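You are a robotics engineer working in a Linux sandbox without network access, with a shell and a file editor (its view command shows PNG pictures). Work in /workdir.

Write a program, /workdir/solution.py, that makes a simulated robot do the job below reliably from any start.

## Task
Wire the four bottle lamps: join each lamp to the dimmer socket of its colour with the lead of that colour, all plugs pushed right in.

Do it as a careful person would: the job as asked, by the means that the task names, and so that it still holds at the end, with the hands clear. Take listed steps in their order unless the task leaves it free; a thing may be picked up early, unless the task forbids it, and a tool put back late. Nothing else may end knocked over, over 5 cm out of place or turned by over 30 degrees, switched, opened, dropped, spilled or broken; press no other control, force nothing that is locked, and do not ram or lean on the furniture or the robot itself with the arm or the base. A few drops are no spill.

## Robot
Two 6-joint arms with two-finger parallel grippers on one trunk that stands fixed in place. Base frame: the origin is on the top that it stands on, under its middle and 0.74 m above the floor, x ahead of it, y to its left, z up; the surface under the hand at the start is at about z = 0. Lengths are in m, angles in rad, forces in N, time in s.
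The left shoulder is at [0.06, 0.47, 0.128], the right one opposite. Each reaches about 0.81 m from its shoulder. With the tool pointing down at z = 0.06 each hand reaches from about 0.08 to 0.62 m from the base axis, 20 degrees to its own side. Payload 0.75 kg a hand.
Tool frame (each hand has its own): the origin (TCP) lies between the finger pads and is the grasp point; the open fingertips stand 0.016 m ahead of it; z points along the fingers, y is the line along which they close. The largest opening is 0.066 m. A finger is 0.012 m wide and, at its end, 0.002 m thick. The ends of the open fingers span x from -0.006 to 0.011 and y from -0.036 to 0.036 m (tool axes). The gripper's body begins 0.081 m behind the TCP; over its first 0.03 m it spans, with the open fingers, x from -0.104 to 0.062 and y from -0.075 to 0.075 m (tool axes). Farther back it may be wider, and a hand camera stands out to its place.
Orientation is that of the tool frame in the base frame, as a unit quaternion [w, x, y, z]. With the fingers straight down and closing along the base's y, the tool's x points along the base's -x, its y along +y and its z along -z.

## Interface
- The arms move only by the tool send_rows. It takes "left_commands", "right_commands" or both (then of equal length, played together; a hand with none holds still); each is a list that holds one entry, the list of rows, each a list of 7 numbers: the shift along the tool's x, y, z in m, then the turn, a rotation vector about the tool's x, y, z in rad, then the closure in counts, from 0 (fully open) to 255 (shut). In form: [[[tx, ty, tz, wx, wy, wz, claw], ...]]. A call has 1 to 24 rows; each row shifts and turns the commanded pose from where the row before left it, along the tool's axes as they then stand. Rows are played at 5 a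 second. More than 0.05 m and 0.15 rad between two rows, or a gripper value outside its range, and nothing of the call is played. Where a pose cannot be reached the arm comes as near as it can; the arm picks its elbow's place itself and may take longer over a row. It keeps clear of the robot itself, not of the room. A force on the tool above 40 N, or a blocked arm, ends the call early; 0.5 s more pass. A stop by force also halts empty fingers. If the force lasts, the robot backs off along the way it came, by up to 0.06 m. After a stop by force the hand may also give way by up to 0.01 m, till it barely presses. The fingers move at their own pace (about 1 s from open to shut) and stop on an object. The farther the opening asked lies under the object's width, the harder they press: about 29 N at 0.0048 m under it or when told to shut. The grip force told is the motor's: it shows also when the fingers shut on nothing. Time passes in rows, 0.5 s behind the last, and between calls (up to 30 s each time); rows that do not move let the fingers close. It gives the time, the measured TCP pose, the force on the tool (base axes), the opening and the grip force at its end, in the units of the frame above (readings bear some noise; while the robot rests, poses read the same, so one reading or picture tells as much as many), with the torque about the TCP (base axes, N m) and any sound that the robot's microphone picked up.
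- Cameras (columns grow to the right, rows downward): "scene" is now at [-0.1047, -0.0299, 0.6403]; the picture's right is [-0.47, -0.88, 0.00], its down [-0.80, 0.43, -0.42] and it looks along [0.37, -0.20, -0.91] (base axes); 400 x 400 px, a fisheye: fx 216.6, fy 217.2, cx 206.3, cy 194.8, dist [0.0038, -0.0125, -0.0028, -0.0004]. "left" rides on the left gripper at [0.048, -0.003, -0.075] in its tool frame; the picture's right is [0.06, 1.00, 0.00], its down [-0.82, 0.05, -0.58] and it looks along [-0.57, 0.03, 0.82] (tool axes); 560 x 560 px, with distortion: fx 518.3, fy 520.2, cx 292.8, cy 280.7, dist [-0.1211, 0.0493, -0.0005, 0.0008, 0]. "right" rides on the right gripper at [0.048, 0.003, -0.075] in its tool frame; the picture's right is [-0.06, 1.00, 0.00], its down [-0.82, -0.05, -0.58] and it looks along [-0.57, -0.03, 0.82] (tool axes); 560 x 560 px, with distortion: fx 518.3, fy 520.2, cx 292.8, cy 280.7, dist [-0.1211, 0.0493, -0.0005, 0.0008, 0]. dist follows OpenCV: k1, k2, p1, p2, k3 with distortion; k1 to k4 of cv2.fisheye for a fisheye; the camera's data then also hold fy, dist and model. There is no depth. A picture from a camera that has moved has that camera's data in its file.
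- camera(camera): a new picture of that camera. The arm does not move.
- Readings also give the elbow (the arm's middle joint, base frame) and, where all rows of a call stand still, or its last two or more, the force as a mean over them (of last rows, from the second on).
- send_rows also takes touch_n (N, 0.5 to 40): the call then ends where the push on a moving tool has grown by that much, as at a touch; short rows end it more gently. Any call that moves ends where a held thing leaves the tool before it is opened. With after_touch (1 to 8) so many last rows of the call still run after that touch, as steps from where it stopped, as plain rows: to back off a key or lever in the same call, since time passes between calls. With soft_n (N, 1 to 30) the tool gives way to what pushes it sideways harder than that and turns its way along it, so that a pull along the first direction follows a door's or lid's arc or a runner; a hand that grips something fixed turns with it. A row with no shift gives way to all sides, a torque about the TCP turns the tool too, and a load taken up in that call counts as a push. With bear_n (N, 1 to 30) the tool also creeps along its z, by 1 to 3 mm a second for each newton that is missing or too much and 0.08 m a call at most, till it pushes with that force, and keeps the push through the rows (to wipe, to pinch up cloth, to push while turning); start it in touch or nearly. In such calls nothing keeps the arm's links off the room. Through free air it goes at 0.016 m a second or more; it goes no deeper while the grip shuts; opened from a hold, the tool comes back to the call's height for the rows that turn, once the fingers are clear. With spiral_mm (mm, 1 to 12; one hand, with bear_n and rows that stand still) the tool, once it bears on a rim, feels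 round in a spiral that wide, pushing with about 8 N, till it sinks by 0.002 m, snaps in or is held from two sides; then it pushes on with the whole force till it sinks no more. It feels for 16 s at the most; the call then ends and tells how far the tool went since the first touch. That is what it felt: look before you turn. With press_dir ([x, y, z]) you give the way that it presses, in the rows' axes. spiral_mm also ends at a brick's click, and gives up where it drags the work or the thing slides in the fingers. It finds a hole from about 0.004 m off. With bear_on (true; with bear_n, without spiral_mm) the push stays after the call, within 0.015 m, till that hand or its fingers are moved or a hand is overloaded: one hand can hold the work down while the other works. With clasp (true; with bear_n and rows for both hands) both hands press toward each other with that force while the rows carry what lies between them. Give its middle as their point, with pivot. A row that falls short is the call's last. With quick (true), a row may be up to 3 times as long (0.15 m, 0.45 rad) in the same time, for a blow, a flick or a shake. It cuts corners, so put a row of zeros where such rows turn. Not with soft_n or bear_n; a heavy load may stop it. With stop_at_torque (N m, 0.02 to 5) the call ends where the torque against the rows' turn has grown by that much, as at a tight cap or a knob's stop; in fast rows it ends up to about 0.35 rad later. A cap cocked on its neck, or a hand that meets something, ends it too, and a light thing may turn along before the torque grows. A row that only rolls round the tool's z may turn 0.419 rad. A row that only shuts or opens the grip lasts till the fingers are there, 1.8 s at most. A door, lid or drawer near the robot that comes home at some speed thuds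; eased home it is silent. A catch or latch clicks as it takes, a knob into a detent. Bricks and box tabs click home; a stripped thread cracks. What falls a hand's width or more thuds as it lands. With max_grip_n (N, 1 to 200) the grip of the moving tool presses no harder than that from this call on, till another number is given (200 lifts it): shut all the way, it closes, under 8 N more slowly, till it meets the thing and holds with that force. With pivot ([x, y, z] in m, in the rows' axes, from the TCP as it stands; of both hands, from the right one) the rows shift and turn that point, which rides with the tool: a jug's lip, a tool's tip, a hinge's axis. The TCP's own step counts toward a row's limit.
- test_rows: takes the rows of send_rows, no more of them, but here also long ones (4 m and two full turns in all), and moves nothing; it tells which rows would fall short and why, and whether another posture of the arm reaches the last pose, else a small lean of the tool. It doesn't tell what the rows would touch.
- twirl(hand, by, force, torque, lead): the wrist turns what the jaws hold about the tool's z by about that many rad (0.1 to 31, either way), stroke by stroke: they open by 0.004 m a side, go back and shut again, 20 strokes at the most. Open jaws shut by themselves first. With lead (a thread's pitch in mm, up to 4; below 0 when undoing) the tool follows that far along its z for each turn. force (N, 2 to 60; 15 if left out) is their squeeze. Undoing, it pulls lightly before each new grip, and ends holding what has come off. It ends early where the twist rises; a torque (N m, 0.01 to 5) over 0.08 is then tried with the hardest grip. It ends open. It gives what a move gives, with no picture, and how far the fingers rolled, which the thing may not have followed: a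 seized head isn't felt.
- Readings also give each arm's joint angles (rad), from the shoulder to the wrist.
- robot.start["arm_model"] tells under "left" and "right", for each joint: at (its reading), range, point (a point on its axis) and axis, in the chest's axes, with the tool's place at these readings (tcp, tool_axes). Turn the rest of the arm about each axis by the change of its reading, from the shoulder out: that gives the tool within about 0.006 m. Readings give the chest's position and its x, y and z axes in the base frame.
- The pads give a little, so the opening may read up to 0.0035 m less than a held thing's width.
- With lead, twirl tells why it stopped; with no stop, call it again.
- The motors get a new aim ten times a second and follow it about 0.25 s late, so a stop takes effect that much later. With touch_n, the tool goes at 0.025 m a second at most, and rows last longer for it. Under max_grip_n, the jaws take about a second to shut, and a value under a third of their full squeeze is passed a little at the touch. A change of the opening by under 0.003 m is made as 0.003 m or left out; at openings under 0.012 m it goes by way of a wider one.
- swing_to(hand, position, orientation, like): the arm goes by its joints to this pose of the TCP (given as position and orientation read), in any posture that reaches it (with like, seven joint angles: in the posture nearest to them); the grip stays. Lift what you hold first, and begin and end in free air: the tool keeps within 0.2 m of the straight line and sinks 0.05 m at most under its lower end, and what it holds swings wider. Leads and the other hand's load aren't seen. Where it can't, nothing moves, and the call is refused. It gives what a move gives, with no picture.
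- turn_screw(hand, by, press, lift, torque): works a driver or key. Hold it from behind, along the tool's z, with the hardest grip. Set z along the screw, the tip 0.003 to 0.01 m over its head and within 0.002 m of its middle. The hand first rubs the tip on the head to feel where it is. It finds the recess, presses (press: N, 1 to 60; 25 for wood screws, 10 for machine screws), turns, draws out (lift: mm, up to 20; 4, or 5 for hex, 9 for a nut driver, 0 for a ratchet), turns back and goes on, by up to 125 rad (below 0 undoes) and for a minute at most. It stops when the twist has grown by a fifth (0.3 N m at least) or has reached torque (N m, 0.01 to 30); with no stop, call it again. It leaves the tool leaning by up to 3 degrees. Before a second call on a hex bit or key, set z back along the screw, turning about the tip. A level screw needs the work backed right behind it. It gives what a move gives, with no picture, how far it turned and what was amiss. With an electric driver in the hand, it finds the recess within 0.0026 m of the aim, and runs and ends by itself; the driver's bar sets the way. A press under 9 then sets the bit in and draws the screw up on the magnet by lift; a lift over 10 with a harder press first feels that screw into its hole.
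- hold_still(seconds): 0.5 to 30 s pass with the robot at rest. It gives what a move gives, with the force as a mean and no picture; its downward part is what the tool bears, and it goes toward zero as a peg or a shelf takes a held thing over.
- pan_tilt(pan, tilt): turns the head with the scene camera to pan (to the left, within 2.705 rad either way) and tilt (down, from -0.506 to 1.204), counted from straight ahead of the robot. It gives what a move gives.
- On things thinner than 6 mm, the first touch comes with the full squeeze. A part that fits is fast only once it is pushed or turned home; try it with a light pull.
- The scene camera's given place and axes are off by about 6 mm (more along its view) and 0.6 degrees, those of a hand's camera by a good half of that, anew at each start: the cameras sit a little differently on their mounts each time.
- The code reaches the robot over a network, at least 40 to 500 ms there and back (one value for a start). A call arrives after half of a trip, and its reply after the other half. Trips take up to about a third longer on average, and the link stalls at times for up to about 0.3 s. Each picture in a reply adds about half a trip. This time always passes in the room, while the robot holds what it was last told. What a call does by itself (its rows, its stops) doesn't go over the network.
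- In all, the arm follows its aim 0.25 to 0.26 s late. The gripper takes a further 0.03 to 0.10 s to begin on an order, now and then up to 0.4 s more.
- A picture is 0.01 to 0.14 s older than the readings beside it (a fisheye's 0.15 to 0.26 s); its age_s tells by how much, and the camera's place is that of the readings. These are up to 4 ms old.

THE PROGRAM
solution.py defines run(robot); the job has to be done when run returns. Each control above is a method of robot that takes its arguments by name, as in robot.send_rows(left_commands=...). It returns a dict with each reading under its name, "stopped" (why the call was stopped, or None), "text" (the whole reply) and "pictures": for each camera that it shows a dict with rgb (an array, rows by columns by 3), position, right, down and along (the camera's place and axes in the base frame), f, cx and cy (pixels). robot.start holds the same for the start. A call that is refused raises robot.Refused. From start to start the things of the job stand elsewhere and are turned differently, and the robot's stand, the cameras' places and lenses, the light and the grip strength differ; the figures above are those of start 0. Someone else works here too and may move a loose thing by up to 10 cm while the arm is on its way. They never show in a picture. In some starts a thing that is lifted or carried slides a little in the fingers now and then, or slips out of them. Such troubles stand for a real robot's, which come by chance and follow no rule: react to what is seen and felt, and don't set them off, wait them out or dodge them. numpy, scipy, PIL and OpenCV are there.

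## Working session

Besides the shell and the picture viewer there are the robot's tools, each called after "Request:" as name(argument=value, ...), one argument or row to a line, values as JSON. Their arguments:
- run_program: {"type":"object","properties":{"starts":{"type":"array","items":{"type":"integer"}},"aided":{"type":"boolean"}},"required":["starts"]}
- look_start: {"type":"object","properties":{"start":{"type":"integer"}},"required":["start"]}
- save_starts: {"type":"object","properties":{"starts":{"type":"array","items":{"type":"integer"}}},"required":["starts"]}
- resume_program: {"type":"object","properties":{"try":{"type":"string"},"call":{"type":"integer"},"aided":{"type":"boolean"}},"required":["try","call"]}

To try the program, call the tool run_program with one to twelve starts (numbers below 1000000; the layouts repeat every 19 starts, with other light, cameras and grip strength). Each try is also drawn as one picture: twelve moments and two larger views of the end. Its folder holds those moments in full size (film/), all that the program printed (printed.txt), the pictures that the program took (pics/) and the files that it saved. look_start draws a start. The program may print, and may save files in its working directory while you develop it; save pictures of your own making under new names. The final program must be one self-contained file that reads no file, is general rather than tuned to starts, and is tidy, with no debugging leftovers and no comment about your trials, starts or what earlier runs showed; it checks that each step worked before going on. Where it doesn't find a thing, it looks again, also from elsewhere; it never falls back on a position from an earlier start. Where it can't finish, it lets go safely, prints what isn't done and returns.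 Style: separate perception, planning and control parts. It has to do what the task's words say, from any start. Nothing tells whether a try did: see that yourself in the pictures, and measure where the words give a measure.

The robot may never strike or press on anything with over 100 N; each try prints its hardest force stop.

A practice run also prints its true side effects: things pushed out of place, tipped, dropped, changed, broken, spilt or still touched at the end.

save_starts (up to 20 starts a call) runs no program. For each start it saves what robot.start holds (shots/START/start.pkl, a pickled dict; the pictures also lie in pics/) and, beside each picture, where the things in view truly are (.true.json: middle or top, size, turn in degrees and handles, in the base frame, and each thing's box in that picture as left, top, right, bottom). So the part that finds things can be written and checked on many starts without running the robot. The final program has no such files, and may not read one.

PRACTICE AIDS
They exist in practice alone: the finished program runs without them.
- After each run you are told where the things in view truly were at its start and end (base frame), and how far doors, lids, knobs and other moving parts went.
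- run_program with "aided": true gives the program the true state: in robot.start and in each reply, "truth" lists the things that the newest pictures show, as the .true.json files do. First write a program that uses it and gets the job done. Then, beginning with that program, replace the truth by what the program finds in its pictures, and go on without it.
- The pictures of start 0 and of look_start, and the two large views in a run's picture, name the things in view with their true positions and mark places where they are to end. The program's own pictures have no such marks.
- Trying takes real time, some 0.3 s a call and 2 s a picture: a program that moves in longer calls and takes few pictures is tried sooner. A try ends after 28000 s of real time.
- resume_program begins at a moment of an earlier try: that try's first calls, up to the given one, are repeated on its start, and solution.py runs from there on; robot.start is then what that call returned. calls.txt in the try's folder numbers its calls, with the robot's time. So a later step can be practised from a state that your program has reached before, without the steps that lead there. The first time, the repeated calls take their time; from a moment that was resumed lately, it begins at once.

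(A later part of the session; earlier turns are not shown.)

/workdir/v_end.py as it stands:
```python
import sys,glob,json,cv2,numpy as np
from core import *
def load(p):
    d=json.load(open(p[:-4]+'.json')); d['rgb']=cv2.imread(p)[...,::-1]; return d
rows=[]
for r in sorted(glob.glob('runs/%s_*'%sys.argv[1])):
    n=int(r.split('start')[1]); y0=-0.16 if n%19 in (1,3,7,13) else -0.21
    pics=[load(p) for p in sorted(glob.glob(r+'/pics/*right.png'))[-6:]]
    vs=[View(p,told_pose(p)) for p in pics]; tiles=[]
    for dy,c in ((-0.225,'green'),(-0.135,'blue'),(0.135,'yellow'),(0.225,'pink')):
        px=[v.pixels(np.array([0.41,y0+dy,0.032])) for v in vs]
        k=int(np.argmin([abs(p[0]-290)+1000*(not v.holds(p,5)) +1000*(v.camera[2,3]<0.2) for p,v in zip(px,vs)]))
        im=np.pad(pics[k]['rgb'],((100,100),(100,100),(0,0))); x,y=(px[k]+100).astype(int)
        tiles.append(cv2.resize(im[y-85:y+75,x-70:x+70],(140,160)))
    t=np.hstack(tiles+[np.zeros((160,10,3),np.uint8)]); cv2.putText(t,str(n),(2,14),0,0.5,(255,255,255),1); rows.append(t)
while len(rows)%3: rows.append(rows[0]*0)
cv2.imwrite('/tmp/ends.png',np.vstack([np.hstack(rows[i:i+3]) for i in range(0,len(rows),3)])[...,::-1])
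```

```bash
cd /workdir && python3 v_end.py 050 && for r in runs/047_* runs/050_*; do echo "$r: $(tr '\n' '|' < $r/printed.txt)"; done; md5sum solution.py runs/047_start43010/solution.py runs/050_start43022/solution.py; grep -n "#" solution.py | grep -iE "start [0-9]|trial|earlier|run [0-9]|debug|todo" ; grep -nE "open\(|imread|imwrite|pickle|json|truth" solution.py; wc -l solution.py
```

```text
runs/047_start43010: All four lamps are wired to the dimmer.|
runs/047_start43011: setback: the pink plug sits too badly in the fingers for its lamp|All four lamps are wired to the dimmer.|
runs/047_start43012: All four lamps are wired to the dimmer.|
runs/047_start43013: setback: the green plug sits too badly in the fingers for its lamp|All four lamps are wired to the dimmer.|
runs/047_start43014: All four lamps are wired to the dimmer.|
runs/047_start43015: setback: the grip on the pink lead is 0.0 mm wide|setback: the grip on the pink lead is 0.0 mm wide|All four lamps are wired to the dimmer.|
runs/047_start43016: All four lamps are wired to the dimmer.|
runs/047_start43017: All four lamps are wired to the dimmer.|
runs/047_start43018: All four lamps are wired to the dimmer.|
runs/047_start43019: All four lamps are wired to the dimmer.|
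runs/047_start43020: All four lamps are wired to the dimmer.|
runs/047_start43021: All four lamps are wired to the dimmer.|
runs/050_start43022: All four lamps are wired to the dimmer.|
runs/050_start43023: All four lamps are wired to the dimmer.|
runs/050_start43024: All four lamps are wired to the dimmer.|
runs/050_start43025: All four lamps are wired to the dimmer.|
runs/050_start43026: All four lamps are wired to the dimmer.|
runs/050_start43027: All four lamps are wired to the dimmer.|
runs/050_start43028: All four lamps are wired to the dimmer.|
235fafb491c855527084d3d51c7c2de1  solution.py
235fafb491c855527084d3d51c7c2de1  runs/047_start43010/solution.py
235fafb491c855527084d3d51c7c2de1  runs/050_start43022/solution.py
1536:    def go_open(self, goal):
1551:                self.go_open(tool)
1868:            self.go_open(tool_pose(apply(self.row.frame, (-0.2, 0, 0.26)), self.row.yaw, 0.0))
1882 solution.py
```

View /tmp/ends.png

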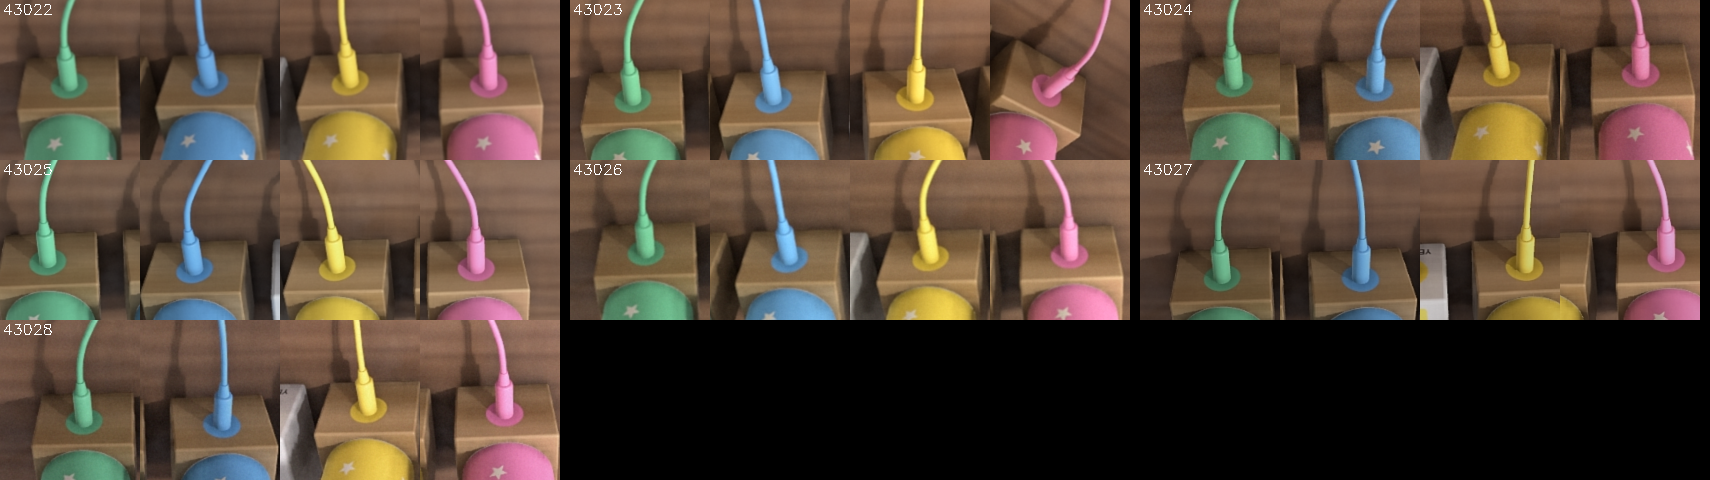

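View /workdir/runs/050_start43027/film.png

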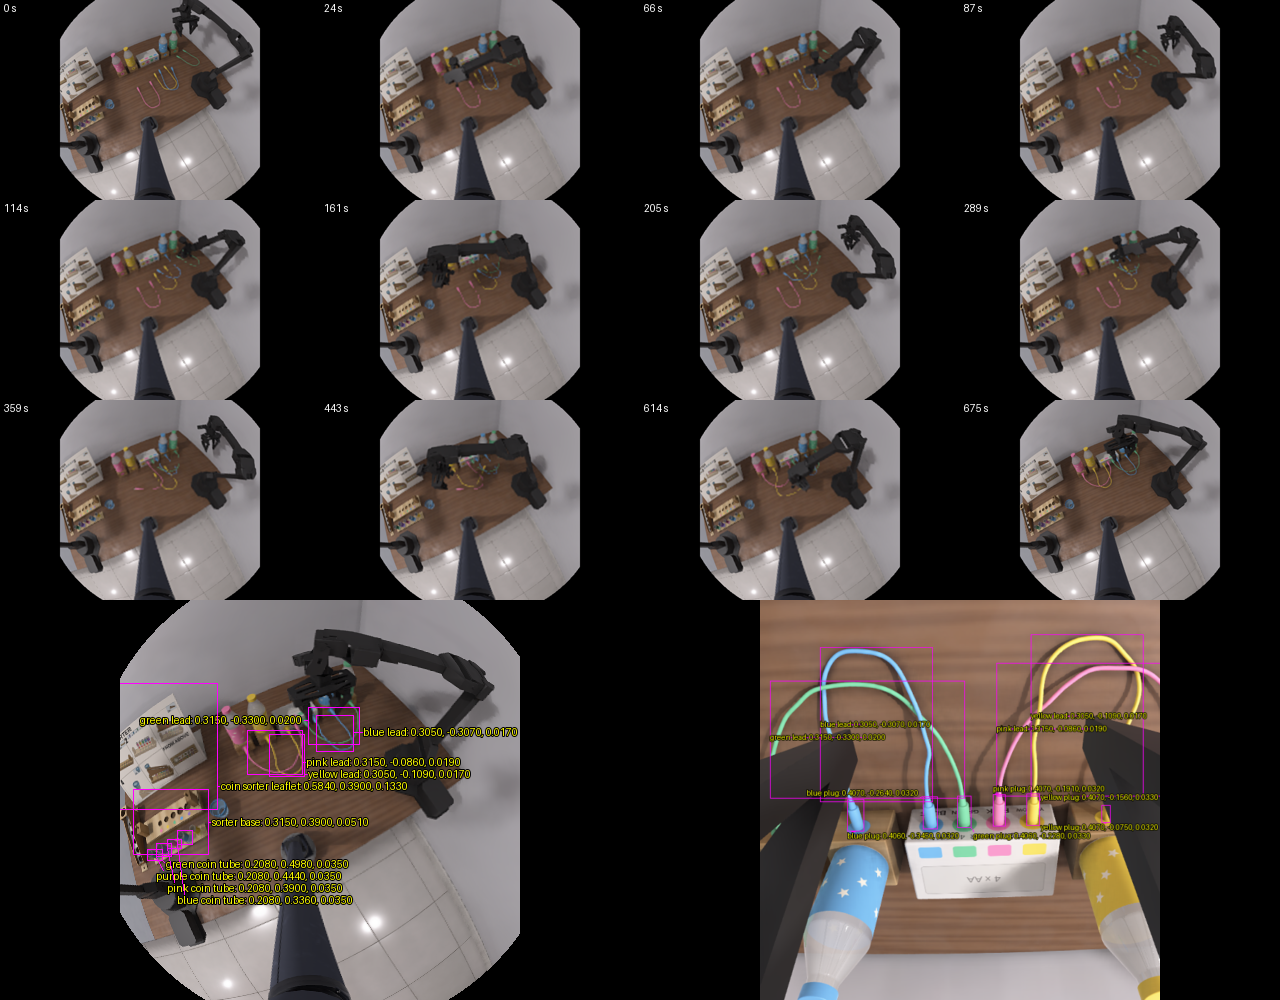

